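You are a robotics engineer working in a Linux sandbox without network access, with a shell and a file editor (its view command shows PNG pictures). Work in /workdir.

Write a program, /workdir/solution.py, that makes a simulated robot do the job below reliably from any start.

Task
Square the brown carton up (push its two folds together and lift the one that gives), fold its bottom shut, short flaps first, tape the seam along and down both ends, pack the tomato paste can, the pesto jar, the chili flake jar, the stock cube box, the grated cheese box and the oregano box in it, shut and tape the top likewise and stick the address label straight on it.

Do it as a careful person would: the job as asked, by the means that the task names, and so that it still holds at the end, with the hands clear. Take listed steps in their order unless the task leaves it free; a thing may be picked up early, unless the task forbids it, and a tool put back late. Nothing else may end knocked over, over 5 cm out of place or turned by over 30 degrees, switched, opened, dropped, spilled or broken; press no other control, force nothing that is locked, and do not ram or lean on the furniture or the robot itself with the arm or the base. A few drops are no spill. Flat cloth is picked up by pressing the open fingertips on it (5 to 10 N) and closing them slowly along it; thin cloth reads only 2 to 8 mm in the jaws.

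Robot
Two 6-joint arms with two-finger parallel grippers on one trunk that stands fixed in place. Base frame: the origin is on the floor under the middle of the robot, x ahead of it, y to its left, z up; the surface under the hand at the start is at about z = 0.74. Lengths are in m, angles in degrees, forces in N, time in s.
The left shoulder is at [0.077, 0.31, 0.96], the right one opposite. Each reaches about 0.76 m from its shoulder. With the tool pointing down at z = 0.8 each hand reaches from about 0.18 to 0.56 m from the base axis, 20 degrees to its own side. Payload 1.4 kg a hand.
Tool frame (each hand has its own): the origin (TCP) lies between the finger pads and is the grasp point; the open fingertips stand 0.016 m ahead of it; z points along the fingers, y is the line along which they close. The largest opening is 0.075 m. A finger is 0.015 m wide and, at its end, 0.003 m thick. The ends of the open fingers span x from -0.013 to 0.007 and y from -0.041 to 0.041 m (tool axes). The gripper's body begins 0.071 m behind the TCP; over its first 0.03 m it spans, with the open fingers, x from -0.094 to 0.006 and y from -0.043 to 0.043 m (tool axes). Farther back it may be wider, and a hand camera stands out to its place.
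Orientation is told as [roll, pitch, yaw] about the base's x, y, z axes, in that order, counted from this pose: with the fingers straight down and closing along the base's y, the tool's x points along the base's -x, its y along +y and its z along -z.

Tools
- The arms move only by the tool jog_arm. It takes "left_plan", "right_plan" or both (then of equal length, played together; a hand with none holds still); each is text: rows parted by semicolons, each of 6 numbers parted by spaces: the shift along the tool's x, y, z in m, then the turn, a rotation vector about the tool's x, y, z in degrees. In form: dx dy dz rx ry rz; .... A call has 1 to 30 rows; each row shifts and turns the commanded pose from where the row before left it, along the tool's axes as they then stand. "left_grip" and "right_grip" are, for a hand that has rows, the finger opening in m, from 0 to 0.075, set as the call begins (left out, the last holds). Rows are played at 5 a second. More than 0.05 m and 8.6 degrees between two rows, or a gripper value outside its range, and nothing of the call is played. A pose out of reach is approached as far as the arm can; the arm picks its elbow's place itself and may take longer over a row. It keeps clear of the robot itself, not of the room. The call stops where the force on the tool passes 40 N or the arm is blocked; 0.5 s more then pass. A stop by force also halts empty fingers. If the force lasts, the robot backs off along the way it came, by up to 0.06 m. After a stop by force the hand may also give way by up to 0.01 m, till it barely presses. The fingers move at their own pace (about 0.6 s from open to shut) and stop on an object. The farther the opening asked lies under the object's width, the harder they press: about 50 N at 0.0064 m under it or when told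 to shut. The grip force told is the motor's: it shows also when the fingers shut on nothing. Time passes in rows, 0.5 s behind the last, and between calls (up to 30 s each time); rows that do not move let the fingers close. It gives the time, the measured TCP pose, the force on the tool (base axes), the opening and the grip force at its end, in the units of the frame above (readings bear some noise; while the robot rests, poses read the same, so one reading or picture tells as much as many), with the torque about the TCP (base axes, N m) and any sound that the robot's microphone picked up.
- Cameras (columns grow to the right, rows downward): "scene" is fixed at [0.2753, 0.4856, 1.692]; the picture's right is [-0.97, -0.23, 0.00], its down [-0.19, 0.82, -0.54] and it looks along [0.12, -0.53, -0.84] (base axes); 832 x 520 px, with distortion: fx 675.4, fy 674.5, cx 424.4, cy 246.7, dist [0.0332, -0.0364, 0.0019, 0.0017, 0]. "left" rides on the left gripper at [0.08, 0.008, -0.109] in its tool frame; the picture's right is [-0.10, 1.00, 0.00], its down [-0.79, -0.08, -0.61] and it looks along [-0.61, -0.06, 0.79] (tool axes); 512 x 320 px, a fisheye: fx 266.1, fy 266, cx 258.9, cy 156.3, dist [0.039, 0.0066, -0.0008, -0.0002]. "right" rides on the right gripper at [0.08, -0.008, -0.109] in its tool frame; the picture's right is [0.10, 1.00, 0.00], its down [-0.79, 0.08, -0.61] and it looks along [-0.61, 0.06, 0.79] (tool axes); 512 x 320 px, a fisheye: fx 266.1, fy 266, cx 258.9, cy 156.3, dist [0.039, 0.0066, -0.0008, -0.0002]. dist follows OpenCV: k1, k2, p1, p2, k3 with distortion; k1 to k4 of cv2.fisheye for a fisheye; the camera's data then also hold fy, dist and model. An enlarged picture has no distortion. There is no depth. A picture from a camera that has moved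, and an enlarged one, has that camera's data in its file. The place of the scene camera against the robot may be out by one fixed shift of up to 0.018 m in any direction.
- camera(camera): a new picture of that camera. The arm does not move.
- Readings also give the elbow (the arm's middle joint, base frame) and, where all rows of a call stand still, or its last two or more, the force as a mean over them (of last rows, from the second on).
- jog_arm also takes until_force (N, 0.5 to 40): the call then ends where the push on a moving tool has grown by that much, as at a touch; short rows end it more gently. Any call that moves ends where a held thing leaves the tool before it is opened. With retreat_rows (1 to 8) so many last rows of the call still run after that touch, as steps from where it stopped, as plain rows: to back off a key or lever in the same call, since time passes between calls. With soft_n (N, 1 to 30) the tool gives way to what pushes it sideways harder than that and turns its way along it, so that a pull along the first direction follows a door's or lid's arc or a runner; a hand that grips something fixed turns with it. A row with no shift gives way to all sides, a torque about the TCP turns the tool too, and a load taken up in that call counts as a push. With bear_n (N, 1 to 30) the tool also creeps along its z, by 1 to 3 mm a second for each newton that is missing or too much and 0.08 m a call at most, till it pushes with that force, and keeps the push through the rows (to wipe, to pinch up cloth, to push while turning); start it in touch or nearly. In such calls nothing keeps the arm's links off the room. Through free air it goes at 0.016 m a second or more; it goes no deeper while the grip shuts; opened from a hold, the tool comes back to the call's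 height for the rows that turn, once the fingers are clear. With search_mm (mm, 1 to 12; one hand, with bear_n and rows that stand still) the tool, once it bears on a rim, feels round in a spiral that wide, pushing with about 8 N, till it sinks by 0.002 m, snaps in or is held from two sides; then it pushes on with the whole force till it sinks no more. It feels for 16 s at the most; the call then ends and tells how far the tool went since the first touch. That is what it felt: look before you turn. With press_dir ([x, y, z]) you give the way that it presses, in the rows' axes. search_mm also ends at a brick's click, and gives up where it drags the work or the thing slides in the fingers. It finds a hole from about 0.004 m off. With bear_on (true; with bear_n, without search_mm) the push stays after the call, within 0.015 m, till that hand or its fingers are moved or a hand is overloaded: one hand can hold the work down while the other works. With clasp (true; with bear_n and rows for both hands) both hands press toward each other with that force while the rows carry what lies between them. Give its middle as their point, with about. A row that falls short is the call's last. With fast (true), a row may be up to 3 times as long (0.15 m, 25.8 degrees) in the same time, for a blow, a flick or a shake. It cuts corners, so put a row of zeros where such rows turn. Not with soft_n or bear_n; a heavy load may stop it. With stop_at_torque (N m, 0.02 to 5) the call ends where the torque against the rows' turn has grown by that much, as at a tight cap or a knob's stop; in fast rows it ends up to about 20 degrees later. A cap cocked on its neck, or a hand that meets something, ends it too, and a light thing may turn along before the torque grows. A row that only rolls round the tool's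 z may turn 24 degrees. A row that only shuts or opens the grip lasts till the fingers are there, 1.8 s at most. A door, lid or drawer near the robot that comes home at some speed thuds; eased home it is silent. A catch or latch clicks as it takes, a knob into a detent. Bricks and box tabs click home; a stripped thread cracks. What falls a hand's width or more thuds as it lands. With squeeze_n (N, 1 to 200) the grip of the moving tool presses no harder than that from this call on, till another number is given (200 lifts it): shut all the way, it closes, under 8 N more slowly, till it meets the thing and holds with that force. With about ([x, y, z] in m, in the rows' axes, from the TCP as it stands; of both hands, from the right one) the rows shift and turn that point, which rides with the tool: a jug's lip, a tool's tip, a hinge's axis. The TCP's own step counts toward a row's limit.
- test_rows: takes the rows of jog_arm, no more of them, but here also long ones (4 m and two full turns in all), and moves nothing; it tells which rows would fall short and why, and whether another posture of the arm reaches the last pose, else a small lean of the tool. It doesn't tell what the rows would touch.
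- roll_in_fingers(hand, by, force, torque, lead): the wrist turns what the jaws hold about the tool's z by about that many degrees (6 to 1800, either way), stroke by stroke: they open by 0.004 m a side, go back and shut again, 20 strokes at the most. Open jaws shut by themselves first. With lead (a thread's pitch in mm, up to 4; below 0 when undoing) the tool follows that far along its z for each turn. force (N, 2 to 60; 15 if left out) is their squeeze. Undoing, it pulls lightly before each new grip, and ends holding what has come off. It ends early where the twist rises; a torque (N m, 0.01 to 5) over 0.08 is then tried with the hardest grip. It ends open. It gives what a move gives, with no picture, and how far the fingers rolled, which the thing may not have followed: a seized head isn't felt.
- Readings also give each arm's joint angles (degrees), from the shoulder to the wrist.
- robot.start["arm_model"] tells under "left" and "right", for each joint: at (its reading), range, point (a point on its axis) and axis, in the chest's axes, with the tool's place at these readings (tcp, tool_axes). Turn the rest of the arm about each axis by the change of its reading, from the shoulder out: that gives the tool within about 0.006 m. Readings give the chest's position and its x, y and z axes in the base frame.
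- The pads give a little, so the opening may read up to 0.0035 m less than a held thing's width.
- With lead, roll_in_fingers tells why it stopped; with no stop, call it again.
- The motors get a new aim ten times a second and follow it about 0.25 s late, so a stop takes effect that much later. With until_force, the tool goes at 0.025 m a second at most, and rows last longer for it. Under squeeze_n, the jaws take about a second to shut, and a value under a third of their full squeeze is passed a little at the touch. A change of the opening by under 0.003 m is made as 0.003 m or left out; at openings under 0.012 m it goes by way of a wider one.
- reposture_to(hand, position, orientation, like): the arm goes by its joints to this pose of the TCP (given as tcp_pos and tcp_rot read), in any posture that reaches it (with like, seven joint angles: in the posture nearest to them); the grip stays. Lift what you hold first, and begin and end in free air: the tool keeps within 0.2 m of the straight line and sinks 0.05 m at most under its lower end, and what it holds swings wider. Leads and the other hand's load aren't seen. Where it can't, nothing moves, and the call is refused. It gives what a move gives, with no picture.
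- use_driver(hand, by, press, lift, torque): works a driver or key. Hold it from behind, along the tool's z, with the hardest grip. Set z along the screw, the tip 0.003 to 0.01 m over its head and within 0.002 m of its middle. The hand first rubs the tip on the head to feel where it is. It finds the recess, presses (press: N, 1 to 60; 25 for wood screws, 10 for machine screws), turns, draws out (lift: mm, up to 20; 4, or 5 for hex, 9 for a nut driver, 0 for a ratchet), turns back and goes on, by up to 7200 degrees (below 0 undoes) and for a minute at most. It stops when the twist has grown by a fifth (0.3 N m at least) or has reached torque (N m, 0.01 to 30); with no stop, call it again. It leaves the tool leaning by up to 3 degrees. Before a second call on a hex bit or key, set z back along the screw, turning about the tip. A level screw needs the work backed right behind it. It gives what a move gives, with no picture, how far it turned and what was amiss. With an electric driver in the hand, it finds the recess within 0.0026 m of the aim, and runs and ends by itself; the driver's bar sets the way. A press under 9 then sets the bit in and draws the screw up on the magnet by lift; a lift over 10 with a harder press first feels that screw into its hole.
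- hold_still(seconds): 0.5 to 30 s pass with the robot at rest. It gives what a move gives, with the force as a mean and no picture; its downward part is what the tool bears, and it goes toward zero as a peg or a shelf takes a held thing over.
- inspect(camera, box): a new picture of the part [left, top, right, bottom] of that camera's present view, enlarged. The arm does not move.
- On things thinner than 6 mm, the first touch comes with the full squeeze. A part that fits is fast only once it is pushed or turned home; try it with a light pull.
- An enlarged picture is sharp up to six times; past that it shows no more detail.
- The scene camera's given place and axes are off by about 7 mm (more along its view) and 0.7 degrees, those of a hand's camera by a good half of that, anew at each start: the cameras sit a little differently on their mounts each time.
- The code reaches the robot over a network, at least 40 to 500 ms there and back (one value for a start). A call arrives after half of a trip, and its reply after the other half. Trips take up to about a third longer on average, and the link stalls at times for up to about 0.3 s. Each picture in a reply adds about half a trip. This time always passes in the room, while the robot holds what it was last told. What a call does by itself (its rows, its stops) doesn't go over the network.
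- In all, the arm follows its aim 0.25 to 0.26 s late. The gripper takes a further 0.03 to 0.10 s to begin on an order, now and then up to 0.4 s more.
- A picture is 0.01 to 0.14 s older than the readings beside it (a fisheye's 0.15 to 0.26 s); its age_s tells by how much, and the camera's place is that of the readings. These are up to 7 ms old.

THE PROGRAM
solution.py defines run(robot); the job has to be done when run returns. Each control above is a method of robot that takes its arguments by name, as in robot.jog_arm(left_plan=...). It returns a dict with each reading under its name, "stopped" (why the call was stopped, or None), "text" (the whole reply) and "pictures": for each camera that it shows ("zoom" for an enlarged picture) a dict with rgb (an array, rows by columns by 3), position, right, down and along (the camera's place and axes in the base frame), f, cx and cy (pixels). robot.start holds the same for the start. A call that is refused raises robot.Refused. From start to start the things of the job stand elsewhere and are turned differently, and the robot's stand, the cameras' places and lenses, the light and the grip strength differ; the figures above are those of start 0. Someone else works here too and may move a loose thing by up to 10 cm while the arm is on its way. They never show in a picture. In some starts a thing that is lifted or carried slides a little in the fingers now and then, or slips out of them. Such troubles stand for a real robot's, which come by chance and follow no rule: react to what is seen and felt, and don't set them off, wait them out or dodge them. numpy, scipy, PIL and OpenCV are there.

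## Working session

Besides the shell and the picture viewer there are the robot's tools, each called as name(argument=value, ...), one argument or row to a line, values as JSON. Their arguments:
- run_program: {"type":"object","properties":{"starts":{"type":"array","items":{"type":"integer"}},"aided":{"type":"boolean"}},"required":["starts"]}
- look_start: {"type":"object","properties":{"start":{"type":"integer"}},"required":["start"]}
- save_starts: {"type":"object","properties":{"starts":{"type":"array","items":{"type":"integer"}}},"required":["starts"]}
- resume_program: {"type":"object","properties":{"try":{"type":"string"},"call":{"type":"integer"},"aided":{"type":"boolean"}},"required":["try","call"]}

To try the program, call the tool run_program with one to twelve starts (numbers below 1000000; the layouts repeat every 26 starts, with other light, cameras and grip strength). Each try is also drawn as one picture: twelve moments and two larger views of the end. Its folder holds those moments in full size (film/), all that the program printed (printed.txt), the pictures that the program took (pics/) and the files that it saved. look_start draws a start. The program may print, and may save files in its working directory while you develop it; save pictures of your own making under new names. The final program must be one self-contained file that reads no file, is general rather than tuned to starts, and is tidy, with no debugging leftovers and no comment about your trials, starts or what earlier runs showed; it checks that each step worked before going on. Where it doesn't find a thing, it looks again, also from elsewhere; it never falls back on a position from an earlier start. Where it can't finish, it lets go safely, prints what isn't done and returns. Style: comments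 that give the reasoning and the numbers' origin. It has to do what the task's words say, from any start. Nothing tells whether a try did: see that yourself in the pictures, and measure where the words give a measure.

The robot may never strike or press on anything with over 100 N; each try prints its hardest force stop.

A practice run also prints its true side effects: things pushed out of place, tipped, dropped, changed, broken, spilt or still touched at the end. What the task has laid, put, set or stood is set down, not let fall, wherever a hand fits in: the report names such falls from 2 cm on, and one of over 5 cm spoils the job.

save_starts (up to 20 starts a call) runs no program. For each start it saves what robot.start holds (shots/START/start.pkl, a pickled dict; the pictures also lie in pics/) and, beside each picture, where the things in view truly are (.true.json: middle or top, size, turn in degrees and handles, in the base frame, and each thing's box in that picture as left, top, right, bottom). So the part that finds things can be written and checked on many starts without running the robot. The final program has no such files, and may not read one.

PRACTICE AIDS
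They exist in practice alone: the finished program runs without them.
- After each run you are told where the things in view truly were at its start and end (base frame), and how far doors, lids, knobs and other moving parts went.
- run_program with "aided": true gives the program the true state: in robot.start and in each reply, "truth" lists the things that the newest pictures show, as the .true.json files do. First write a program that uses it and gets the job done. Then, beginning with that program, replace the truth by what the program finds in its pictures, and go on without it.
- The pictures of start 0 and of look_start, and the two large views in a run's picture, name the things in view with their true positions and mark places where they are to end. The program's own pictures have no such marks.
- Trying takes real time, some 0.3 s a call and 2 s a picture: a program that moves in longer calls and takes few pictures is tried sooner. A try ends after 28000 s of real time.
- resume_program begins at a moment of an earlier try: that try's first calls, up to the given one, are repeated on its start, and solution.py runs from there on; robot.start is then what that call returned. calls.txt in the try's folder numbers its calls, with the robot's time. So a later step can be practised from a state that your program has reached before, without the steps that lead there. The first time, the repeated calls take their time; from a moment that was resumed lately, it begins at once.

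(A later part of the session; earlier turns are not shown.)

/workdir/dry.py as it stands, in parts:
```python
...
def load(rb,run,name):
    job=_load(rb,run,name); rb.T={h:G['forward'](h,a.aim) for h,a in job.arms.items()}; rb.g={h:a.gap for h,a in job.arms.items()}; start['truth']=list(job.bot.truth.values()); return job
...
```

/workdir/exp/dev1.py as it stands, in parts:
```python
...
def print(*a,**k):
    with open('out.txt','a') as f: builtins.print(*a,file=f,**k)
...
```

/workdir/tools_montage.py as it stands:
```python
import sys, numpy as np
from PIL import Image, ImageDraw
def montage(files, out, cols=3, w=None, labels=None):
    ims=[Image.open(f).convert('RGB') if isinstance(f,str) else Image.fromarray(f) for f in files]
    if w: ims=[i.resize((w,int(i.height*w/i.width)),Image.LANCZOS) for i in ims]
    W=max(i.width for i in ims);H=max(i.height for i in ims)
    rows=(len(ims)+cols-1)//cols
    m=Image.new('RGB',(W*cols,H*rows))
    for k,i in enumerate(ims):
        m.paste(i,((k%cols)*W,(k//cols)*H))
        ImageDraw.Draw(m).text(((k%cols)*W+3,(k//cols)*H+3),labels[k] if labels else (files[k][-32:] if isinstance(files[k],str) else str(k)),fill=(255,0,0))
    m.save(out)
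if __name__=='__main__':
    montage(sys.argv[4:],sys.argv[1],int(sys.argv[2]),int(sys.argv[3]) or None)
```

```bash
cd /workdir && cat exp/dev1.py exp/s1.py dev.py off.py; cat tmp/v2.py | head -40
```

```text
# ---------------- dev helpers ----------------
import pickle, builtins, time, copy, re
np.set_printoptions(precision=3,suppress=True,linewidth=170)
def print(*a,**k):
    with open('out.txt','a') as f: builtins.print(*a,file=f,**k)
def mm(v,k=1000): return ','.join('%d'%round(x*k) for x in v)
_call=Bot.call
def _logged(self,name,**k):
    r=_call(self,name,**k); self.n=getattr(self,'n',0)+1
    if not hasattr(self,'truth'): self.truth={t['name']:t for t in self.robot.start.get('truth',[])}
    self.now={t['name']:t for t in r.get('truth',[])}; self.truth.update(self.now)
    for a in r:
        if 'reach' in a or 'short' in a: print('   !',self.n,a,r[a])
        elif 'sound' in a or 'heard' in a: print('<%s>'%str(r[a])[:30],end='')
    return r
Bot.call=_logged
def told(self):
    T=self.bot.now; s='%d t%.0f '%(self.bot.n,self.bot.reply['t'])
    if 'brown carton' in T: c=T['brown carton']; s+=f"C{mm(c['centre'])} y{c['yaw']:g} t{c['tilt']} "
    for n,t in sorted(T.items()):
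        if 'now' in t and (abs(t['now'])>0.5 or 'wall' in n): s+=''.join(w[0] for w in n.split()[2:])+'=%g '%t['now']
    for h,a in self.arms.items(): s+='| %s d=%s '%(h[0],mm(apply(a.tool(),a.goal.at)-apply(a.goal.T,a.goal.at)))
    return re.sub(r" [blr]w=[0-9.]*","",s)+' sh%.0f'%wall_now(self)
Job.told=told; Job.chunk=4
def wall_now(self):
    T=self.bot.now
    for n in ('left wall','right wall'):
        if 'brown carton '+n in T: return T['brown carton '+n]['now']
    return 180-T['brown carton back wall']['now'] if 'brown carton back wall' in T else self.shear
Job.wall_now=wall_now
def true_things(job):
    for n,t in job.bot.truth.items():
        if 'size' in t and 'centre' in t and 'carton' not in n and 'label' != n[-5:]:
            job.things[n]=box(t['centre'],t['size'],t['yaw'])
    gx=job.things['goods board'][0][0,3]
    job.things['stand']=(pose([gx+0.24,0,TABLE],rot(Y,25))@pose([0.05,-0.1,0.15]),vec(0.05,0.4,0.2))
def true_carton(job,picture=True,quiet=False):
    if picture: job.bot.call('camera',camera='scene')
    T=job.bot.now; job.shear=wall_now(job); names=[]
    for w in WALLS:
        names.append('brown carton'+('' if w=='front' else ' %s wall'%w))
        for e,n in ((-1,'bottom'),(1,'top')):
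            names.append('brown carton %s %s flap'%(w,n))
            if names[-1] in T: job.flaps[w,e]=T[names[-1]]['now']
    def res(x):
        P=carton_panels(job.carton@small_pose(x*[1,1,1,100,100,100]),job.shear,job.flaps)
        return np.concatenate([p[0][:3,3]-T[n]['centre'] for n,p in zip(names,P) if n in T]+[x*1e-3])
    s=least_squares(res,np.zeros(6)); old=job.carton; job.carton=job.carton@small_pose(s.x*[1,1,1,100,100,100])
    if not quiet: print('true carton',mm(job.carton[:3,3]),'phi %.1f'%heading(job.carton),'moved',mm(job.carton[:3,3]-old[:3,3]),rotvec(job.carton[:3,:3]@old[:3,:3].T).round(1),'res %.4f'%np.abs(s.fun).max(),job.told())
def save(job,name):
    r=job.bot.robot; rep=job.bot.reply; job.bot.robot=None; job.bot.reply={k:v for k,v in rep.items() if k!='pictures'}
    d=dict(job.__dict__); b=dict(d.pop('bot').__dict__); d.pop('arms')
    b['arms']={h:{**a.__dict__,'goal':a.goal.__dict__} for h,a in b['arms'].items()}
    pickle.dump((d,b),open('ck_%s.pkl'%name,'wb')); job.bot.robot=r; job.bot.reply=rep; print('== saved',name,'call',job.bot.n)
def load(robot,run,name):
    d,b=pickle.load(open(f'/workdir/runs/{run}/ck_{name}.pkl','rb'))
    job=Job.__new__(Job); job.__dict__.update(d); job.bot=Bot.__new__(Bot); job.bot.__dict__.update(b); job.bot.robot=robot
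    for h,a in b['arms'].items():
        A=Arm.__new__(Arm); A.__dict__.update(a); A.goal=Key(**a['goal']); job.bot.arms[h]=A
    job.arms=job.bot.arms
    return job
def zoom(job,target,size=0.15,cam='scene'):
    V=job.bot.picture(cam); c=V.project(np.asarray(target)); w=V.f[0]*size/np.linalg.norm(V.T[:3,3]-target)
    w=min(w,V.w/2-1,V.h/2/0.63-1); c=np.clip(c,[w,w*0.63],[V.w-w,V.h-w*0.63])
    return job.bot.call('inspect',camera=cam,box=[int(c[0]-w),int(c[1]-w*0.63),int(c[0]+w),int(c[1]+w*0.63)])
def spy(job,pic=False):
    keep=(job.carton,job.shear,dict(job.flaps)); true_carton(job,pic,True); P=job.panels()
    print(job.told(),'rot',mm(rotvec(job.carton[:3,:3]@keep[0][:3,:3].T),1))
    job.carton,job.shear,job.flaps=keep
def exerted(arm,at=None):
    at=arm.goal.at if at is None else at
    J=jacobian(arm.hand,arm.q,apply(forward(arm.hand,arm.q),at))[:3]; w=vec(.1,.1,.1,1,1,1)
    tau=STIFFNESS*np.radians(arm.aim-arm.q)
    if arm.weight: tau=tau-arm.weight[0]*jacobian(arm.hand,arm.q,apply(forward(arm.hand,arm.q),arm.weight[1]))[2]
    return np.linalg.lstsq(J.T*w[:,None],tau*w,rcond=None)[0]
def why(arm,keys,touches,obstacles):
    hand=hand_balls(0.0); away=np.linalg.norm(hand[:,:3]-TIP,axis=1)
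    for key,t in list(zip(keys,touches))[::max(1,len(keys)//4)]:
        b=arm.balls(key.T,0.0); sp=distances(b[len(LINKS):][:len(hand)],t.boxes)[away>0.012]/np.minimum(away[away>0.012],0.1)
        print('  q',inverse(arm.hand,key.T).round(0),'cmd margin %.0f spare %.2f'%(arm.margin(key),sp.min()),'obst',mm([clearance(b,[o]) for o in obstacles]),'links %.3f'%clearance(b[:len(LINKS)],t.boxes))
def pushing(arm):
    k=arm.goal; J=jacobian(arm.hand,arm.q,apply(forward(arm.hand,arm.q),k.at))[:3]
    return 'ff %.1f F=%s'%(np.linalg.norm(k.force),mm(exerted(arm),1))
VERBOSE=set()
def trace(what,*a):
    if what=='steer' and 'steer' in VERBOSE: print(' '.join(mm(a[0].arms[h].miss(k)) for h,k in zip(a[1],a[2])),end=' | ')
    if what=='spy': spy(a[0],True)
    if what=='steer' and 'gun' in VERBOSE:
        k=a[2][0]; arm=a[0].arms[RIGHT]; J=VERBOSE_JOB[0]; u,ah=sideways(J.carton); F=exerted(arm)
        print(mm([(apply(arm.tool(),k.at)-J.carton[:3,3])@d for d in (u,ah,Z)]),'F',mm([F@u,F@ah,F[2]],1),end=' | ')
VERBOSE_JOB=[None]
def true_gun(job):
    t=job.bot.truth['red tape gun']; job.things.pop('red tape gun',None); job.things.pop('gun',None)
    job.gun=pose(vec(*t['centre'])+rot(Z,t['yaw']-90)@vec(0.019,-0.049,-0.006),rot(Z,t['yaw']-180)@DOWN); job.things.update(gun_solids(job.gun))
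    if 'packing board' in job.things: job.things['gun board']=job.things.pop('packing board')
def look(job,hand,target,direction,dist,size=None):
    T=best_look(job.arms[hand],np.asarray(target),direction,dist,job.around()+job.panels(),job.arms[OTHER[hand]].balls())
    job.travel({hand:T},rest=2)
    return zoom(job,np.asarray(target),size,hand) if size else job.bot.picture(hand)
import json
def run(robot):
    job=Job(robot); bot=job.bot; t0=time.process_time()
    unknown = TRUNK + [box((0.6, 0, 0.79), (0.9, 2.0, 0.1)), box((0.82, 0, 0.95), (0.4, 1.2, 0.4))]
    data={'start':[bot.picture(c,bot.reply) for c in ('scene',LEFT,RIGHT)]}
    def dump():
        pickle.dump({k:[{a:b for a,b in v.__dict__.items() if a!='smooth'} for v in vs] for k,vs in data.items()},open('views.pkl','wb')); json.dump(bot.truth,open('truth.json','w'))
    data['carton']=job.survey(); dump()
    c=bot.truth['brown carton']; print('carton error',mm(job.carton[:2,3]-c['centre'][:2]),'%.1f'%(heading(job.carton)-c['yaw']-90),'cpu %.0f'%(time.process_time()-t0))
    def look(key,hand,target,direction,dist,size=None):
        T=best_look(job.arms[hand],vec(*target),vec(*direction),dist,unknown,job.arms[OTHER[hand]].balls())
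        if T is None: print('no look',key,target); return
        bot.travel({hand:T},unknown,rest=2); V=bot.picture(hand); data.setdefault(key,[]).append(V)
        if size:
            r=zoom(job,vec(*target),size,hand); W=View(r['pictures']['zoom']); W.T=V.T@inv(read_pose(bot.reply,hand)@job.arms[hand].mount)@W.T; W.hand=hand; W.q=V.q; data.setdefault(key+'_zoom',[]).append(W)
    for t in ((0.3,-0.3),(0.42,-0.66),(0.58,-0.42),(0.7,-0.15)): look('over',RIGHT,(*t,TABLE),-Z,0.4)
    look('gun',RIGHT,bot.truth['red tape gun']['centre'],-Z,0.27,0.17); look('label',RIGHT,bot.truth['address label']['centre'],-Z,0.2,0.1)
    bot.travel({RIGHT:pose([0.3,-0.42,1.06],rot(Z,-10)@rot(Y,-30)@DOWN)},unknown)
    for t in ((0.3,0.1),(0.45,0.35),(0.7,0.15)): look('over',LEFT,(*t,TABLE),-Z,0.4)
    g=vec(*bot.truth['goods board']['centre'])+0.04*Z
    look('goods',LEFT,g,-Z,0.28); look('goods',LEFT,g,vec(0.6,-0.3,-1),0.28)
    bot.travel({LEFT:pose([0.3,0.42,1.06],rot(Z,10)@rot(Y,-30)@DOWN)},unknown)
    dump(); true_things(job); save(job,'survey'); print('cpu %.0f'%(time.process_time()-t0))
import sys, os, json, pickle, glob
sys.path.insert(0,'/workdir')
exec(open('/workdir/src/kin.py').read()); exec(open('/workdir/src/cam.py').read())
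for _f in ('shape','fit','body','bot','see'): exec(open(f'/workdir/src/{_f}.py').read())
from PIL import Image, ImageDraw
from tools_montage import montage
np.set_printoptions(precision=4,suppress=True,linewidth=170)
def loadview(f):
    d=json.load(open(f[:-4]+'.json')); d['rgb']=np.array(Image.open(f).convert('RGB')); return View(d)
def q6(r,h):
    q=r[h+'_joint angles']; return np.array(q[:2]+q[3:])
def truth0(s):
    T={}
    for c in ('scene','left','right'):
        for t in json.load(open(f'/workdir/shots/{s%26}/pics/000_{c}.true.json'))['things']: T[t['name']]=t
    return T
def last(n=1):
    return sorted(glob.glob('/workdir/runs/*'),key=lambda f:int(os.path.basename(f).split('_')[0]))[-n]

def overlay(V,cam,boxes,scale=1):
    im=cv2.resize(V.rgb,None,fx=scale,fy=scale,interpolation=cv2.INTER_CUBIC).copy()
    o,l,px,n=outline(V,cam,boxes,0.005)
    for p in px: cv2.circle(im,tuple(np.rint((p+0.5)*scale-0.5).astype(int)),1,(0,255,0),-1)
    return im
def sheet(ims,cols,out='/workdir/tmp/m.png'):
    h=max(i.shape[0] for i in ims); w=max(i.shape[1] for i in ims); rows=-(-len(ims)//cols)
    S=np.zeros((rows*h,cols*w,3),np.uint8)
    for k,i in enumerate(ims): S[k//cols*h:k//cols*h+i.shape[0],k%cols*w:k%cols*w+i.shape[1]]=i
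    Image.fromarray(S).save(out)
def views_of(n):
    d=glob.glob('/workdir/runs/07[89]_start%d'%n)[0]; out={}
    for k,vs in pickle.load(open(d+'/views.pkl','rb')).items():
        out[k]=[]
        for a in vs:
            V=View.__new__(View); V.__dict__.update(a); V.smooth=cv2.GaussianBlur(V.rgb.astype(np.float32),(0,0),0.7); out[k].append(V)
    return out,json.load(open(d+'/truth.json'))
DATA=[n for n in range(25) if n not in (7,23,14,24)]
# offline header: solution.py's names + lay(n) -> Job with true things, no robot
import os,sys,pickle,builtins,json,glob,time
os.makedirs('/workdir/tmp/dry',exist_ok=True); os.chdir('/workdir/tmp/dry')
exec(compile(open('/workdir/solution.py').read(),'/workdir/solution.py','exec')); print=builtins.print
np.set_printoptions(precision=3,suppress=True,linewidth=170)
LAY=[n for n in range(25) if n!=23]
def layout_truth(n):
    if n==7: return pickle.load(open('/workdir/runs/033_start7/ck_survey.pkl','rb'))[1]['truth']
    return json.load(open(glob.glob('/workdir/runs/07[89]_start%d/truth.json'%n)[0]))
def lay(n):
    class R: start=pickle.load(open(f'/workdir/shots/{n}/start.pkl','rb'))
    job=Job(R); T=job.T=layout_truth(n)
    for k,t in T.items():
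        if 'size' in t and 'carton' not in k and k!='address label': job.things[k]=box(t['centre'],t['size'],t['yaw'])
    g=T['goods board']['centre']; c=T.get('carton leaflet',dict(centre=[g[0]+0.325,g[1]-0.3],yaw=-90))
    job.things['stand']=(pose([*c['centre'][:2],TABLE],rot(Z,c['yaw']+90))@pose([-0.096,0,0],rot(Y,25))@pose([0.02,0,0.15]),vec(0.02,0.21,0.15))
    job.table_edge=g[0]-0.215; job.shear=90.0
    return job
exec(open('/workdir/dev.py').read())
import time
def bot_of(n):
    class R: start=pickle.load(open(f'/workdir/shots/{n}/start.pkl','rb'))
    bot=Bot(R); d,b=pickle.load(open(glob.glob('/workdir/runs/07[89]_start%d/ck_survey.pkl'%n)[0],'rb'))
    for h in HANDS: bot.arms[h].error=b['arms'][h]['error']; bot.arms[h].mount=b['arms'][h]['mount']
    return bot,d['carton']
if __name__=='__main__':
  for n in map(int,sys.argv[1:]):
    D,T=views_of(n); bot,C=bot_of(n); c=T['brown carton']; P=carton_panels(C,FLAT); views=D['carton']
    print(n,'err',(1000*(C[:2,3]-c['centre'][:2])).round(),'%.1f'%(math.degrees(math.atan2(-C[0,0],C[1,0]))-c['yaw']-90))
    x,_,sh=fit_outline(views,lambda x:(P,[v.T for v in views]),np.zeros(1),[1.0],(3,)); print('   share',np.round(sh,2))
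    for h in HANDS: print('   ',h[0],((bot.arms[h].error-ERROR_MEAN)/ERROR_SPREAD).round(1))
```

```bash
cd /workdir && cat src/tape.py src/label.py exp/h3.py exp/h4.py
```

```text
# The tape gun in its own frame, which is the tool's frame for a plain grip on the handle from above.
ROLLER, ROLLER_RADIUS, ROLL, ROLL_RADIUS = vec(0.189, 0.03, -0.006), 0.014, vec(0.085, -0.025, -0.006), 0.058
GUN = np.array([(x, 0, -0.006, 0.017) for x in np.arange(-0.095, 0.02, 0.015)]
               + [(*(ROLL + rot(Z, a) @ vec(0.032, 0, z)), 0.026) for a in range(0, 360, 36) for z in (-0.008, 0.008)]
               + [(x, y, z, r) for x, y, r in ((0.189, 0.03, 0.014), (0.165, 0.02, 0.014), (0.18, 0.0, 0.012))
                  for z in (-0.024, -0.006, 0.012)])
GUN_WEIGHT, GUN_MIDDLE, HANDLE = 4.5, vec(0.07, -0.015, -0.006), 0.022
GUN_HEIGHT = TABLE + 0.032          # of that frame while the gun lies on its board


def gun_solids(F):
    """Handle, roll and head of the gun lying at F."""
    return {'gun handle': (F @ pose((-0.04, 0, -0.006)), vec(0.072, 0.014, 0.017)),
            'gun roll': (F @ pose(ROLL), vec(ROLL_RADIUS, 0, 0.029)),
            'gun head': (F @ pose((0.17, 0.012, -0.006)), vec(0.035, 0.033, 0.029))}


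def least_tilt(arm, *frames):
    """The least lean of the hand along the handle with which it reaches the gun at these places."""
    for tilt in range(0, 36, 3):
        grip = pose(NO_SHIFT, rot(Y, -tilt))
        if min(arm.margin(shifted(F @ grip, h * Z)) for F in frames for h in (0, 0.05)) > 3:
            return tilt
    raise Trouble('the tape gun lies out of reach')


def take_gun(job, tilt):
    arm, grip = job.arms[RIGHT], pose(NO_SHIFT, rot(Y, -tilt))
    T = job.gun @ grip
    job.travel({RIGHT: shifted(T, 0.075 * Z - 0.02 * job.gun[:3, 0] * 0)}, {RIGHT: 0.06})
    job.bot.steer({RIGHT: [Key(shifted(T, h * Z)) for h in (0.045, 0.02, 0.0)]})
    job.bot.move({RIGHT: [arm.goal]}, {RIGHT: 0.0}, rest=5)
    print('gun gap', arm.gap)
    if not arm.holds(HANDLE):
        raise Trouble('the fingers did not close on the handle of the tape gun')
    for name in gun_solids(job.gun):
        job.things.pop(name, None)
    arm.load, arm.weight = carried(GUN, inv(grip)), (GUN_WEIGHT, apply(inv(grip), GUN_MIDDLE))
    return grip


def lay_gun(job, F, grip):
    """Lower the gun from just over F onto its board and let go."""
    arm, T = job.arms[RIGHT], F @ grip
    job.bot.steer({RIGHT: [Key(shifted(T, h * Z)) for h in (0.015, 0.008, 0.003)]}, step=0.01)
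    arm.weight = None
    job.bot.move({RIGHT: [T]}, step=0.004)
    job.bot.move({RIGHT: [T]}, {RIGHT: 0.06}, rest=4)
    arm.load, job.gun = None, F
    job.things.update(gun_solids(F))
    job.bot.move({RIGHT: [shifted(T, 0.075 * Z)]})


def shift_gun(job, F):
    """Move the gun a little on its board."""
    start = job.gun
    grip = take_gun(job, least_tilt(job.arms[RIGHT], start, F))
    job.bot.move({RIGHT: [shifted(start @ grip, 0.015 * Z), shifted(F @ grip, 0.015 * Z)]}, step=0.01)
    lay_gun(job, F, grip)


def nearer_place(job):
    """The nearest place on its board where the hand can take the gun from straight above."""
    others = job.around('gun board', *gun_solids(job.gun))[3:] + job.panels()
    options = []
    for along, aside, turn in itertools.product(np.arange(0, 0.071, 0.01), (0, 0.01, 0.02), range(0, 26, 5)):
        F = turned(job.gun @ pose((along, -aside, 0)), Z, -turn, apply(job.gun, ROLL + (along, -aside, 0)))
        if min(job.arms[RIGHT].margin(shifted(F, h * Z)) for h in (0, 0.05)) > 5:
            options.append((along + aside + turn / 500 + 0.1 * crowding(carried(GUN, F), others), F))
    return min(options, key=first)[1]


def roller_keys(carton, grip):
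    """The roller's way in three parts: up the right wall and onto the flaps, along the seam, down the left wall.

    The gun is drawn handle first, at 10 to 105 degrees to the card: steeper, its blade touches.
    Tape takes from about 4 N on, and a roller that pushes over an edge drags the carton along.
    """
    u, ahead = sideways(carton)
    wall, top = HALF[0] + ROLLER_RADIUS, HALF[2] + ROLLER_RADIUS + 0.001

    def key(s, h, angle, force=NO_FORCE, firm=NO_FORCE):
        R = axes(ahead, x=-rot(ahead, angle) @ u) @ grip[:3, :3]
        k = key_at(carton[:3, 3] + s * u + h * Z, R, apply(inv(grip), ROLLER), force)
        k.firm = firm
        return k

    low = -0.012                    # 65 mm under the edge
    up = [key(-wall - 0.02, low, 100), key(-wall, low, 100, firm=u), key(-wall, low, 100, 7 * u, u)]
    up += [key(-wall, h, 100, 6 * u + 2 * Z, u) for h in (0.002, 0.018, 0.034, 0.048)]
    up += [key(0.004 - wall, top - 0.003, 100, 3 * u + 2 * Z), key(0.014 - wall, top + 0.001, 100, 3 * u + Z),
           key(-0.112, top, 100, 4 * u - 5 * Z, Z), key(-0.098, top, 95, 4 * u - 9 * Z, Z), key(-0.08, top, 90, 4 * u - 10 * Z, Z)]
    along = [key(s, top, np.interp(s, (-0.08, 0, 0.1), (90, 58, 32)), 4 * u - 10 * Z, Z) for s in np.linspace(-0.06, 0.1, 8)]
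    along += [key(0.106, top, 24, 2 * u - 8 * Z, Z), key(0.11, top, 15, 2 * u - 5 * Z, Z), key(0.117, top, 15),
              key(0.13, top + 0.002, 15), key(wall + 0.005, top - 0.003, 15), key(wall + 0.008, 0.045, 15), key(wall + 0.006, 0.04, 15)]
    down = [key(wall, 0.04, 15, -f * u, u) for f in (0, 2, 4, 6)]
    down += [key(wall, h, 15, -6 * u - Z, u) for h in np.arange(0.032, -0.02, -0.008)] + [key(wall, -0.016, 15, -2 * u, u)]
    cut = [key(wall, -0.016, a, -u, u) for a in (24, 32, 38, 44, 50)] + [key(wall + 0.03, -0.01, 50), key(wall + 0.04, 0.06, 45)]
    return up, along, down, cut


def plan_tape(job, carton, grip, floor=0.0):
    """Keys of both hands for taping the carton at that place, and their merit."""
    right, left = job.arms[RIGHT], job.arms[LEFT]
    u, ahead = sideways(carton)
    parts = up, along, down, cut = roller_keys(carton, grip)
    probes = [up[0], up[2], up[6], up[-1], along[3], along[7], along[-1], down[3], down[-2], cut[4], cut[-1]]
    merit = min(right.margin(k) for k in probes) / 8
    if merit <= floor:
        return merit, None
    balls = [arm_balls(RIGHT, k.T, HANDLE, carried(GUN, inv(grip))) for k in probes]
    others = job.around('goods board', 'gun board', *gun_solids(job.gun))
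    merit = min(merit, min(clearance(b, others) for b in balls) / 0.012)
    if merit <= floor:
        return merit, None

    # The left hand first holds both long flaps down, a fingertip on each, till the tape has taken hold of them.
    top = carton[:3, 3] + HALF[2] * Z

    def straddle(pitch, twist):
        R = rot(Z, twist) @ axes(rot(ahead, -pitch) @ -Z, y=ahead)
        return [key_at(top + h * Z, R, vec(0.007, 0, 0.016), -f * Z) for h, f in ((0.07, 0), (0.04, 0), (0.02, 8), (0.001, 16))]

    def room(keys):
        own = [arm_balls(LEFT, k.T, OPEN) for k in keys[::3]]
        return min(min(left.margin(k) for k in keys[::3]) / 10, (min(apart(own[1], b) for b in balls[:4]) - 0.01) / 0.02,
                   clearance(own[1], others) / 0.02)

    hold = max((straddle(p, t) for p in (35, 25, 45) for t in (0, -15, 15, -30)), key=lambda k: min(room(k), 1.2))
    # Later it presses on the taped top, or the roller would push the carton away from the last wall.
    touch = Touch(top + 0.01 * u + 0.045 * ahead * 0, -Z, -12 * Z, carton_panels(carton, 90.0, SHUT))
    touch.avoid = np.vstack(balls[6:9])
    press, value = fingertip_keys(left, [touch], others)
    print('tape merits %.2f %.2f %.2f' % (merit, room(hold), value))
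    return min(merit, room(hold), value), (parts, hold, press[0])


def tape(job, end):
    bot, arm = job.bot, job.arms[RIGHT]
    u, ahead = sideways(job.carton)
    tilt = 0
    grip = pose(NO_SHIFT, rot(Y, -tilt))
    merit, ((up, along, down, cut), hold, press) = plan_tape(job, job.carton, grip)
    job.travel({LEFT: hold[0].T}, {LEFT: OPEN})
    bot.move({LEFT: hold[1:]}, step=0.01)
    job.flaps.update({(w, end): 90.0 for w in WALLS})
    trace('spy', job)
    home = job.gun
    take_gun(job, tilt)
    bot.move({RIGHT: [shifted(home @ grip, 0.03 * Z), shifted(home @ grip, 0.09 * Z) @ pose((0.03, 0, 0))]}, step=0.01)
    over = arm.goal.T
    job.travel({RIGHT: up[0].T})
    bot.steer({RIGHT: up}, 0.6, 0.035, 0.008)
    trace('spy', job)
    bot.move({LEFT: [eased(hold[-1]), eased(hold[-1], 0.05 * Z + 0.03 * u)]})
    job.park(LEFT)
    bot.steer({RIGHT: along}, 0.6, 0.035, 0.008)
    trace('spy', job)
    job.travel({LEFT: eased(press, 0.02 * Z).T}, {LEFT: 0.0})
    bot.move({LEFT: [eased(press, -0.003 * Z), press]}, step=0.008)
    bot.steer({RIGHT: down}, 0.6, 0.035, 0.008)
    trace('spy', job)
    bot.move({LEFT: [eased(press), eased(press, 0.02 * Z)]})
    job.park(LEFT)
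    bot.steer({RIGHT: cut}, 0.6, 0.035, 0.008)
    job.travel({RIGHT: over})
    bot.move({RIGHT: [shifted(home @ grip, 0.03 * Z)]})
    lay_gun(job, home, grip)


LABEL_LENGTH, LABEL_WIDTH, LABEL_HEIGHT = 0.114, 0.076, TABLE + 0.075
BITE = 0.012                        # of the 0.02 that overhang the feeder's bar


def pinch(edge, pitch, side):
    """Tool pose that has the label between the fingertips; `edge` is the middle of its near edge, x along it."""
    R = edge[:3, :3] @ rot(Y, pitch) @ np.column_stack([side * Y, side * Z, X])
    return key_at(apply(edge, (BITE, 0, 0)), R, TIP).T
def lab(job):
    t=job.bot.now.get('address label'); print('label',t and {k:v for k,v in t.items() if k not in('box','name')},'gap',job.arms[RIGHT].gap,'F',mm(exerted(job.arms[RIGHT]),1))
def run(robot):
    job=load(robot,'081_start7','taped'); bot=job.bot; VERBOSE_JOB[0]=job; arm=job.arms[RIGHT]; VERBOSE.add('steer')
    t=bot.truth['address label']; E=pose(t['centre'],rot(Z,t['yaw']+90))@pose((-0.057,0,0))
    u,ah=sideways(job.carton); P=pose(job.carton[:3,3]+HALF[2]*Z-0.075*u-0.042*ah,rot(Z,heading(job.carton)+90))
    for side in ():
        for p in (15,20,25,30,35,40):
            T=pinch(E,p,side); Q=pinch(shifted(P,0.006*Z),p,side)
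            print(side,p,'m %.0f %.0f'%(arm.margin(T),arm.margin(pinch(E@pose((-0.05,0,0)),p,side))),mm([clearance(arm.balls(T,0.02),job.around('label feeder')),clearance(arm.balls(pinch(E@pose((-0.04,0,0)),p,side),0.02),job.around('label feeder'))]),'put m %.0f'%arm.margin(Q),mm([clearance(arm.balls(Q,0.004),job.around()+job.panels())]))
    side,p=SIDE_,PITCH_
    job.travel({RIGHT:pinch(E@pose((-0.035,0,0.015)),p,side)},{RIGHT:0.022},rest=2); bot.picture(RIGHT)
    bot.steer({RIGHT:[Key(pinch(E@pose((x,0,0)),p,side)) for x in (-0.025,-0.02,-0.008,0)]},step=0.01); zoom(job,E[:3,3]+0.02*X,0.07,RIGHT)
    bot.move({RIGHT:[arm.goal]},{RIGHT:0.0},rest=4); zoom(job,E[:3,3]+0.02*X,0.07,RIGHT); lab(job)
    for d in ((-0.004,0,0.01),(-0.012,0,0.03),(-0.03,0,0.06),(-0.05,0,0.1)):
        bot.move({RIGHT:[pinch(E@pose(d),p,side)]},step=0.006); bot.picture(RIGHT); lab(job)
    zoom(job,apply(arm.tool(),(0,0,0.06)),0.09,RIGHT); zoom(job,apply(arm.tool(),(0,0,0.04)),0.12); save(job,'label')
SIDE_,PITCH_=1,32
def lab(job,pic=True):
    if pic: job.bot.call('camera',camera='scene')
    t=job.bot.now.get('address label'); u,ah=sideways(job.carton)
    if t: d=vec(*t['centre'])-job.carton[:3,3]; print('label',mm([d@u,d@ah,d[2]]),'yaw %.1f'%wrap(t['yaw']-heading(job.carton),180),t['tilt'],t['foot_top_z'],'gap',job.arms[RIGHT].gap)
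def run(robot):
    job=load(robot,'083_start7','label'); bot=job.bot; VERBOSE_JOB[0]=job; arm=job.arms[RIGHT]; L=job.arms[LEFT]; VERBOSE.add('steer')
    u,ah=sideways(job.carton); P=pose(job.carton[:3,3]+(HALF[2]+0.001)*Z-0.075*u-0.042*ah,rot(Z,heading(job.carton)+70)); u=P[:3,0]
    p,side=35,1
    def at(x,z,p=p): return pinch(P@pose((x,0,z)),p,side)
    arm.load=np.array([(0,0,z,0.03) for z in (0.05,0.09)])
    job.travel({RIGHT:at(0.035,0.11)},rest=2); arm.load=None; lab(job)
    bot.steer({RIGHT:[Key(at(x,z)) for x,z in ((0.035,0.095),(0.035,0.085),(0.034,0.075))]},step=0.01); lab(job)
    bot.steer({RIGHT:[Key(at(x,z)) for x,z in ((0.026,0.06),(0.017,0.045),(0.01,0.03),(0.006,0.018))]},step=0.01); lab(job); zoom(job,apply(P,(0.057,0,0)),0.12)
    t=Touch(apply(P,(0.07,0,0)),-Z,-7*Z,job.panels()); t.avoid=arm.balls()
    (k,),m=fingertip_keys(L,[t],job.around()); print(m)
    job.travel({LEFT:eased(k,0.03*Z).T},{LEFT:0.0}); bot.move({LEFT:[eased(k,-0.002*Z),k]},step=0.008); lab(job)
    bot.move({RIGHT:[at(0.006,0.018)]},{RIGHT:0.012},rest=3); lab(job); zoom(job,apply(P,(0.057,0,0)),0.12)
    bot.move({RIGHT:[at(-0.01,0.02),at(-0.03,0.03),at(-0.04,0.06)]},step=0.005); lab(job); zoom(job,apply(P,(0.057,0,0)),0.12)
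    job.park(RIGHT)
    for x in (0.05,0.025,0.008,0.1):
        k2=Key(shifted(k.T,(x-0.07)*u),k.force,k.at)
        bot.move({LEFT:[eased(L.goal),eased(L.goal,0.015*Z),eased(k2,0.015*Z),eased(k2,-0.002*Z),k2]},step=0.008); lab(job)
    bot.move({LEFT:[eased(L.goal),eased(L.goal,0.04*Z)]})
    look(job,LEFT,apply(P,(0.057,0,0)),vec(0.5,-0.6,-0.6),0.22,0.12); lab(job,False); true_carton(job)
    job.park(LEFT); save(job,'done')
```

```bash
cd /workdir && cat exp/g1.py exp/f8.py; cat tmp/v3.py tmp/v4.py
```

```text
GOODS = {
    'stock cube box': ((66, 42, 30), (-70, -32, 13, 35, 18)),
    'grated cheese box': ((60, 45, 58), (-73, 30, -4, 35, 15)),
    'tomato paste can': ((53, 0, 62), (69, -42, -33, -20, 0)),
    'pesto jar': ((54, 0, 66), (46, 30, 18, -12, 0)),
    'oregano box': ((56, 36, 50), (4, -28, 3, 7, -4)),
    'chili flake jar': ((42, 0, 70), (-12, 27, -3, 6, 0))}
FLOOR = TABLE + 2 * BOARD

def half_of(name):
    return np.array(GOODS[name][0]) / 2000

def grip_on(solid, azimuth, lean, offset=0.0):
    T, half = solid
    R = rot(Z, azimuth)
    return pose(T[:3, 3] + (half[2] - 0.005) * Z + offset * R[:, 0], R @ rot(Y, lean) @ np.diag([1.0, -1.0, -1.0]))

def yaw_of(T):
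    return math.degrees(math.atan2(T[1, 0], T[0, 0]))

def slot(job, name, change=(0, 0, 0, 0)):
    carton = job.carton @ pose([-WIDTH / 2 * math.cos(math.radians(job.shear)), 0, 0])
    s, w, yaw, lean, offset = GOODS[name][1]
    Q, half = rot(Z, heading(carton) + 90), half_of(name)
    yaw = heading(carton) + 90 + yaw + change[2]
    solid = pose(vec(*carton[:2, 3], FLOOR + half[2]) + Q @ vec(s / 1000 + change[0], w / 1000 + change[1], 0), rot(Z, yaw)), half
    return solid, grip_on(solid, yaw, lean + change[3], offset / 1000)

def sides(job):
    return [p for i, p in enumerate(job.panels()) if i % 3 != 1]

def true_goods(job):
    job.bot.call('camera',camera='left'); now=job.bot.now; job.bot.call('camera',camera='scene'); job.bot.now={**now,**job.bot.now}
    for n in GOODS:
        if n not in job.bot.now or 'g' in job.bot.robot.__dict__ and n in job.things: continue
        t=job.bot.truth[n]; job.things[n]=(pose(t['centre'],rot(Z,t['yaw'])),half_of(n))
def goodsrep(job,n):
    t=job.bot.truth[n]; Q=rot(Z,heading(job.carton)+90)
    print('   ',n,'in carton',mm((vec(*t['centre'])-job.carton[:3,3])@Q),'foot',t['foot_top_z'][0],'yaw %.0f'%wrap(t['yaw']-heading(job.carton)-90,180),'tilt',t['tilt'],'fresh',n in job.bot.now)

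def width_in(solid, T):
    F, half = solid
    return 2 * half[0] if half[1] == 0 else 2 * np.abs(T[:3, 1] @ F[:3, :3]) @ half

def best_grip(job, name, grips):
    arm, solid = job.arms[LEFT], job.things[name]
    solids = job.around(name, 'goods board') + job.panels()
    def cost(T):
        return strain(arm, T) + strain(arm, shifted(T, 0.02 * Z)) + crowding(arm_balls(LEFT, T, min(OPEN, width_in(solid, T) + 0.022)), solids[:2] + solids[3:])
    T = min(grips, key=cost)
    return T, cost(T)

def pick(job, name, choose):
    bot, arm = job.bot, job.arms[LEFT]
    for attempt in range(6):
        solid = job.things[name]
        T, c = best_grip(job, name, choose(solid))
        print('pick cost %.2f az %.0f margin %.0f' % (c, yaw_of(T), arm.margin(T)))
        if c > 1.0:
            return None
        width = width_in(solid, T)
        gap = min(OPEN, width + 0.022)
        down = way_up(arm, T, gap, None, job.around() + job.panels(), 0.866 - T[2, 3])[::-1]
        job.travel({LEFT: down[0]}, {LEFT: gap})
        before = dict(job.things); true_goods(job)
        if max(np.linalg.norm(before[n][0][:3, 3] - job.things[n][0][:3, 3]) for n in GOODS) > 0.004:
            print('moved'); continue
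        bot.move({LEFT: down[1:-2]})
        bot.steer({LEFT: [Key(k) for k in down[-2:]]})
        bot.move({LEFT: [arm.goal]}, {LEFT: 0.0}, rest=5, squeeze_n=20)
        print('gap %.4f of %.4f' % (arm.gap, width), bot.reply['left_finger_force'])
        if abs(arm.gap - width) < 0.004:
            break
        bot.move({LEFT: [arm.goal]}, {LEFT: gap}, rest=4); bot.move({LEFT: down[::-1]}); true_goods(job)
    del job.things[name]
    arm.load = carried(skin(solid), inv(T))
    arm.weight = (1.0, apply(inv(T), solid[0][:3, 3]))
    bot.move({LEFT: way_up(arm, T, width, arm.load, job.around('goods board') + job.panels(), 0.09)[1:]})
    return solid, T

def put(job, name, solid, T, solids, rise):
    bot, arm = job.bot, job.arms[LEFT]
    width = width_in(solid, T)
    down = way_up(arm, T, width, arm.load, solids, rise)[::-1]
    up = way_up(arm, T, width + 0.007, None, solids + [solid], rise)
    print('down', [(round(arm.margin(k)), round(1000*clearance(arm.balls(k,width), solids))) for k in down])
    print('up', [(round(arm.margin(k)), round(1000*clearance(arm_balls(LEFT,k,width+0.007), solids))) for k in up])
    job.travel({LEFT: down[0]})
    bot.move({LEFT: down[1:-5]})
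    bot.steer({LEFT: [Key(k) for k in down[-5:]]})
    print('gap %.4f' % arm.gap)
    arm.load = arm.weight = None
    bot.move({LEFT: [arm.goal]}, {LEFT: width + 0.007}, rest=3)
    bot.move({LEFT: up[1:]})
    job.things[name] = solid

def pack(job,first=0):
    for n in list(GOODS)[first:]: t=job.bot.truth[n]; job.things[n]=(pose(t['centre'],rot(Z,t['yaw'])),half_of(n))
    arm = job.arms[LEFT]; vacated = []
    for n, name in list(enumerate(GOODS))[first:]:
        true_goods(job); true_carton(job)
        solid = job.things[name]
        later = [slot(job, other)[0] for other in list(GOODS)[n + 1:]]
        solids = TRUNK + [job.things[other] for other in list(GOODS)[:n]] + sides(job)
        def cost(x):
            there, T = slot(job, name, x)
            return (crowding(arm_balls(LEFT, T, width_in(there, T) + 0.006, carried(skin(there), inv(T))), solids)
                    + (crowding(skin(there), later) if later else 0) + strain(arm, T))
        change = least(cost, (0.004, 0.004, 5, 4))
        there, T = slot(job, name, change)
        lean, offset = GOODS[name][1][3] + change[3], GOODS[name][1][4] / 1000
        def direct(solid): return [grip_on(solid, yaw_of(solid[0]) + a, lean, offset) for a in range(0, 360, 10 if solid[1][1] == 0 else 180)]
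        def any_grip(solid): return [grip_on(solid, yaw_of(solid[0]) + a, l) for a in range(0, 360, 10 if solid[1][1] == 0 else 90) for l in range(0, 46, 5)]
        print(name, 'cost %.2f' % cost(change))
        got = pick(job, name, direct)
        if got is None:
            spot = min(vacated, key=lambda p: math.hypot(p[0] - 0.06, p[1] - 0.3))
            solid, G = pick(job, name, any_grip)
            d = (spot - solid[0][:3, 3]) * [1, 1, 0]
            put(job, name, (shifted(solid[0], d), solid[1]), shifted(G, d), job.around('goods board') + job.panels(), 0.07)
            got = pick(job, name, direct)
        vacated.append(got[0][0][:3, 3])
        put(job, name, there, T, solids, 0.2)
        true_goods(job); true_carton(job); goodsrep(job, name); print('    wanted', mm((there[0][:3,3]-job.carton[:3,3])@rot(Z,heading(job.carton)+90)))


HEEL = vec(-0.095, 0, -0.042)
def plan_top(job):
    u = job.carton[:3, 0] * np.sign(job.carton[1, 0]); ahead = np.cross(u, Z)
    far = 'back' if job.carton[:3, 1] @ ahead > 0 else 'front'; near = 'front' if far == 'back' else 'back'
    top = job.carton[:3, 3] + (HEIGHT / 2 - BOARD / 2) * Z
    at = (vec(-0.005, 0, 0.016) + HEEL) / 2
    L, Rr = job.arms[LEFT], job.arms[RIGHT]
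    def flap(w, a): return job.flap_touch(w, TOP, a, 0).boxes[3 * WALLS.index(w) + 2]
    def hold(w, lean, h, f=0.0): return key_at(top + w * ahead + h * Z, rot(Z, heading(job.carton) + 90) @ rot(X, lean) @ rot(Y, -39) @ np.diag([1.0, -1.0, -1.0]), at, -f * Z)
    sweep = [flap(far, a) for a in (0, 15, 30, 42)] + [flap(near, -8)]
    def merit(v): return min(min(clearance(Rr.balls(hold(*v, h).T, 0), sweep) / 0.015, Rr.margin(hold(*v, h, 12)) / 12) for h in (-0.012, 0.05))
    best = max(itertools.product(np.arange(-0.04, 0, 0.005), range(-24, 1, 4)), key=merit)
    def holder(h, f=0.0): return hold(*best, h, f)
    shorts = dict(job.flaps)
    job.flaps['left', TOP] = job.flaps['right', TOP] = 92
    angles = vec(0, 4, 10, 17, 25, 33, 42, 52, 62, 72, 82, 90)
    touches = job.flap_pushes(far, TOP, angles, 0.015 * u)
    for t in touches[:7]: t.avoid = np.vstack([Rr.balls(holder(h).T, 0) for h in (-0.012, 0.04)])
    touches[-1].boxes = touches[-1].boxes + [flap(near, a) for a in (30, 50, 70)]
    touches[-1].force = -12 * Z
    lk, m1 = fingertip_keys(L, touches, job.around(), (0, 0.3, 0.6), slant=(-20, 90), near=0.025)
    job.flaps[far, TOP] = 90
    pushes = job.flap_pushes(near, TOP, 90 * np.linspace(0, 1, 10) ** 1.25, -0.015 * u)
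    for t in pushes: t.avoid = L.balls(lk[-1].T, 0)
    rk, m2 = fingertip_keys(Rr, pushes, job.around(), (0, 0.3, 0.6), slant=(-20, 90), near=0.025)
    print(mm(job.carton[:2,3]), 'phi %.0f'%heading(job.carton), 'holder', best, 'merits %.2f %.2f %.2f' % (merit(best), m1, m2), lk[0].T[:3, 2], lk[-1].T[:3, 2])
    job.flaps = shorts
    return holder, lk, touches, rk, pushes, far, near

def close_top(job):
    bot = job.bot
    holder, lk, touches, rk, pushes, far, near = plan_top(job)
    job.travel({RIGHT: holder(0.11).T, LEFT: eased(lk[0], -0.016 * touches[0].push).T}, {RIGHT: 0.0, LEFT: 0.0})
    bot.move({RIGHT: [holder(0.05)]})
    bot.steer({RIGHT: [holder(0.045), holder(0.03, 3), holder(0.015, 5.5), holder(0, 7), holder(-0.009, 8), holder(-0.009, 8)]})
    spy(job, True)
    job.flaps['left', TOP] = job.flaps['right', TOP] = 92
    bot.steer({LEFT: lk[:7]}); spy(job, True)
    job.flaps[far, TOP] = 42
    bot.move({RIGHT: [holder(0.0, 5), holder(0.02), holder(0.11)]}); spy(job, True)
    job.travel({RIGHT: eased(rk[0], -0.016 * pushes[0].push).T})
    bot.steer({LEFT: lk[6:]}); spy(job, True)
    job.flaps[far, TOP] = 90
    bot.steer({RIGHT: rk})
    spy(job, True); bot.wait(8)
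    bot.move({LEFT: [eased(k) for k in lk[:5:-1]] + [eased(lk[6], -0.016 * touches[6].push)], RIGHT: [eased(k) for k in rk[:4:-1]] + [eased(rk[5], -0.016 * pushes[5].push)]})
    job.flaps[far, TOP] = job.flaps[near, TOP] = 54
def run(robot):
    job=load(robot,'067_start7','prepack'); bot=job.bot; job.chunk=4
    pack(job); job.park(LEFT)
    for n in GOODS: job.things.pop(n)
    T=job.carton
    job.clasp([blend(T,standing(0.42,-0.11,27,TOP),s) for s in np.linspace(0,1,6)],(0,0.0),12)
    job.park(LEFT,RIGHT); true_carton(job); save(job,'full')
    job.fold(('left','right'),TOP,107)
    job.park(LEFT,RIGHT); true_carton(job); save(job,'short')
    close_top(job)
    job.park(LEFT,RIGHT); true_carton(job); save(job,'long')
exec(open('/workdir/tmp/v2.py').read().split("if __name__")[0])
out={}
for n in map(int,sys.argv[2:]):
    D,T=views_of(n); bot,C=bot_of(n); c=T['brown carton']; views=D['carton']; P=carton_panels(C,FLAT)
    true=lying(*c['centre'][:2],c['yaw']+90); M=true@inv(C)
    x,_,sh=fit_outline(views,lambda x:(P,[v.T for v in views]),np.zeros(1),[1.0],(3,))
    obs=[]
    for v in views:
        o,l,px,nr=outline(v,v.T,P,0.01); off,st=peaks(card_edge(v,px,nr,3)); k=(st>0.12)&(np.abs(off)<1.8)
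        obs.append((v.hand,v.q,apply(M,placed(P,o,l))[k],(px+off[:,None]*nr)[k],nr[k],{a:b for a,b in v.__dict__.items() if a not in('rgb','smooth','hidden')}))
    own={h:[v for v in views if v.hand==h] for h in HANDS}
    tips={h:fingertips(own[h],own[h][0].project(APEXES,bot.arms[h].mount)) for h in HANDS}
    out[n]=(obs,tips,{h:bot.arms[h].mount for h in HANDS},{h:bot.arms[h].error for h in HANDS},M)
pickle.dump(out,open(sys.argv[1],'wb'))
exec(open('/workdir/dev.py').read())
O=pickle.load(open('tmp/obs.pkl','rb'))
S=vec(2,2,2,3,3,3,.015,.015,.01,1.5,1.5,.01,.005,.005,.005,.6,.6,.6); E={h:[] for h in HANDS}; rms=[]
for n,(obs,tips,mounts,errs,M) in O.items():
    for h in HANDS:
        A=Arm.__new__(Arm); A.hand=h; A.mount=mounts[h]; ob=[]
        for o in obs:
            if o[0]==h: V=View.__new__(View); V.__dict__.update(o[5]); ob.append((V,)+o[1:5])
        def pix(e): return np.concatenate([((V.project(p,A.camera(q,e))-px)*nr).sum(1) for V,q,p,px,nr in ob])
        def f(u): e=S*u; return np.r_[u,pix(e)/1.5,(ob[0][0].project(APEXES,A.mount@small_pose(e[12:]))-tips[h]).ravel()/0.7]
        e=S*least_squares(f,errs[h]/S).x; E[h].append(e)
        r0=np.concatenate([((V.project(apply(inv(M),p),A.camera(q,errs[h]))-px)*nr).sum(1) for V,q,p,px,nr in ob]); rms.append((r0.std(),pix(e).std()))
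k=vec(1,1,1,1,1,1,1e3,1e3,1e3,1,1,1,1e3,1e3,1e3,1,1,1)
np.set_printoptions(precision=1)
for h in HANDS: e=np.array(E[h])*k; print(h,'mean',e.mean(0)); print(h,'std ',e.std(0))
print('corr',np.array([np.corrcoef(np.array(E['left'])[:,i],np.array(E['right'])[:,i])[0,1] for i in range(18)]))
print('rms*10',np.mean(rms,0)*10)
for i,n in enumerate(O):
    if n in (1,3,4,20,21): print(n,(E['left'][i]*k)[[0,1,2,6,7,8,9,10]],(E['right'][i]*k)[[0,1,2,6,7,8,9,10]])
for s in (0,4,20):
    st=pickle.load(open(f'shots/{s}/start.pkl','rb')); print(st['chest position'],st['chest axes'])
```

```bash
cd /workdir && python3 - <<'E'
import pickle,numpy as np
for s in (0,1,3,4,20,21):
    st=pickle.load(open(f'shots/{s}/start.pkl','rb')); m=st['arm_model']
    if s==0: print(type(m['left']), list(m['left'])[:6] if isinstance(m['left'],dict) else len(m['left']))
    for h in ('left','right'):
        j=m[h]['joints'] if isinstance(m[h],dict) and 'joints' in m[h] else m[h]
        print(s,h,j[0]['point'],j[0]['axis'],end=' | ')
    print()
E
timeout 550 python3 tmp/v4.py
```

```text
<class 'dict'> ['at', 'range', 'point', 'axis', 'slides', 'tcp']
left mean [-0.1  0.2 -0.3  1.2  0.1 -0.3  5.   1.5  0.2 -0.  -0.3  0.   0.5 -1.   1.  -0.3  0.2  0. ]
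left std  [ 0.4  0.7  0.5  2.5  1.   2.2 11.1  4.   3.3  0.3  0.5  0.   2.2  3.   3.7  0.3  0.2  0.2]
right mean [-0.2  0.2 -0.2  0.5 -0.3  0.   3.1  0.8  2.4 -0.  -0.4 -0.   0.4 -2.8  2.  -0.3 -0.  -0.1]
right std  [ 0.6  0.5  0.5  2.8  1.3  2.  11.6  3.8  3.1  0.3  0.4  0.   2.4  2.2  3.5  0.3  0.2  0.2]
corr [-0.   0.4 -0.3 -0.1  0.4  0.1 -0.2  0.4 -0.1  0.1  0.3  0.  -0.  -0.2  0.1  0.3 -0.4 -0.2]
rms*10 [5. 4.]
1 [-0.4 -0.  -0.2 -7.8 -0.5  4.1  0.1  0.1] [  0.4   0.6  -0.  -16.5  -5.9   6.3   0.1  -0.6]
3 [ -0.1  -0.3  -0.5 -10.9  -5.1   0.3  -0.1  -0.1] [  0.4   0.4  -1.5 -11.1  -3.8   2.    0.1  -0.1]
4 [ -0.2   1.2  -0.4 -12.6  -4.3   6.8  -0.5  -0.7] [-0.2  1.9 -0.7 25.  -4.  -0.8  1.  -1.3]
20 [ -0.9  -1.2   0.1 -10.2   1.7  -0.7   0.    0.4] [ 0.2 -0.5  0.4 30.4 -0.8 -0.3  0.1  0.4]
21 [ 0.2 -0.9  0.3  9.3  4.9  0.8  0.3  0.1] [ -1.4  -0.5  -0.4 -13.4   3.8   4.9   0.1   0.5]
[-0.0002, -0.0, 0.96] [[1.0, 0.0, 0.0], [0.0, 1.0, 0.0], [0.0, 0.0, 1.0]]
[0.0001, 0.0001, 0.96] [[1.0, 0.0, 0.0], [0.0, 1.0, 0.0], [0.0, 0.0, 1.0]]
[-0.0001, -0.0001, 0.9598] [[1.0, 0.0004, 0.0], [-0.0004, 1.0, 0.0], [0.0, 0.0, 1.0]]Traceback (most recent call last):
  File "<stdin>", line 7, in <module>
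KeyError: 0
```

```bash
cd /workdir && python3 - <<'E'
import pickle,numpy as np
for s in (0,1,3,4,20,21):
    st=pickle.load(open(f'shots/{s}/start.pkl','rb')); m=st['arm_model']
    for h in ('left','right'):
        print(s,h,m[h]['point'][0],m[h]['axis'][0],end=' | ')
    print()
E
```

```text
0 left [0.06, 0.3, -0.0409] [0.0, 0.0, -1.0] | 0 right [0.06, -0.3, -0.0409] [0.0, 0.0, 1.0] | 
1 left [0.06, 0.3, -0.0409] [0.0, 0.0, -1.0] | 1 right [0.06, -0.3, -0.0409] [0.0, 0.0, 1.0] | 
3 left [0.06, 0.3, -0.0409] [0.0, 0.0, -1.0] | 3 right [0.06, -0.3, -0.0409] [0.0, 0.0, 1.0] | 
4 left [0.06, 0.3, -0.0409] [0.0, 0.0, -1.0] | 4 right [0.06, -0.3, -0.0409] [0.0, 0.0, 1.0] | 
20 left [0.06, 0.3, -0.0409] [0.0, 0.0, -1.0] | 20 right [0.06, -0.3, -0.0409] [0.0, 0.0, 1.0] | 
21 left [0.06, 0.3, -0.0409] [0.0, 0.0, -1.0] | 21 right [0.06, -0.3, -0.0409] [0.0, 0.0, 1.0] | 
```

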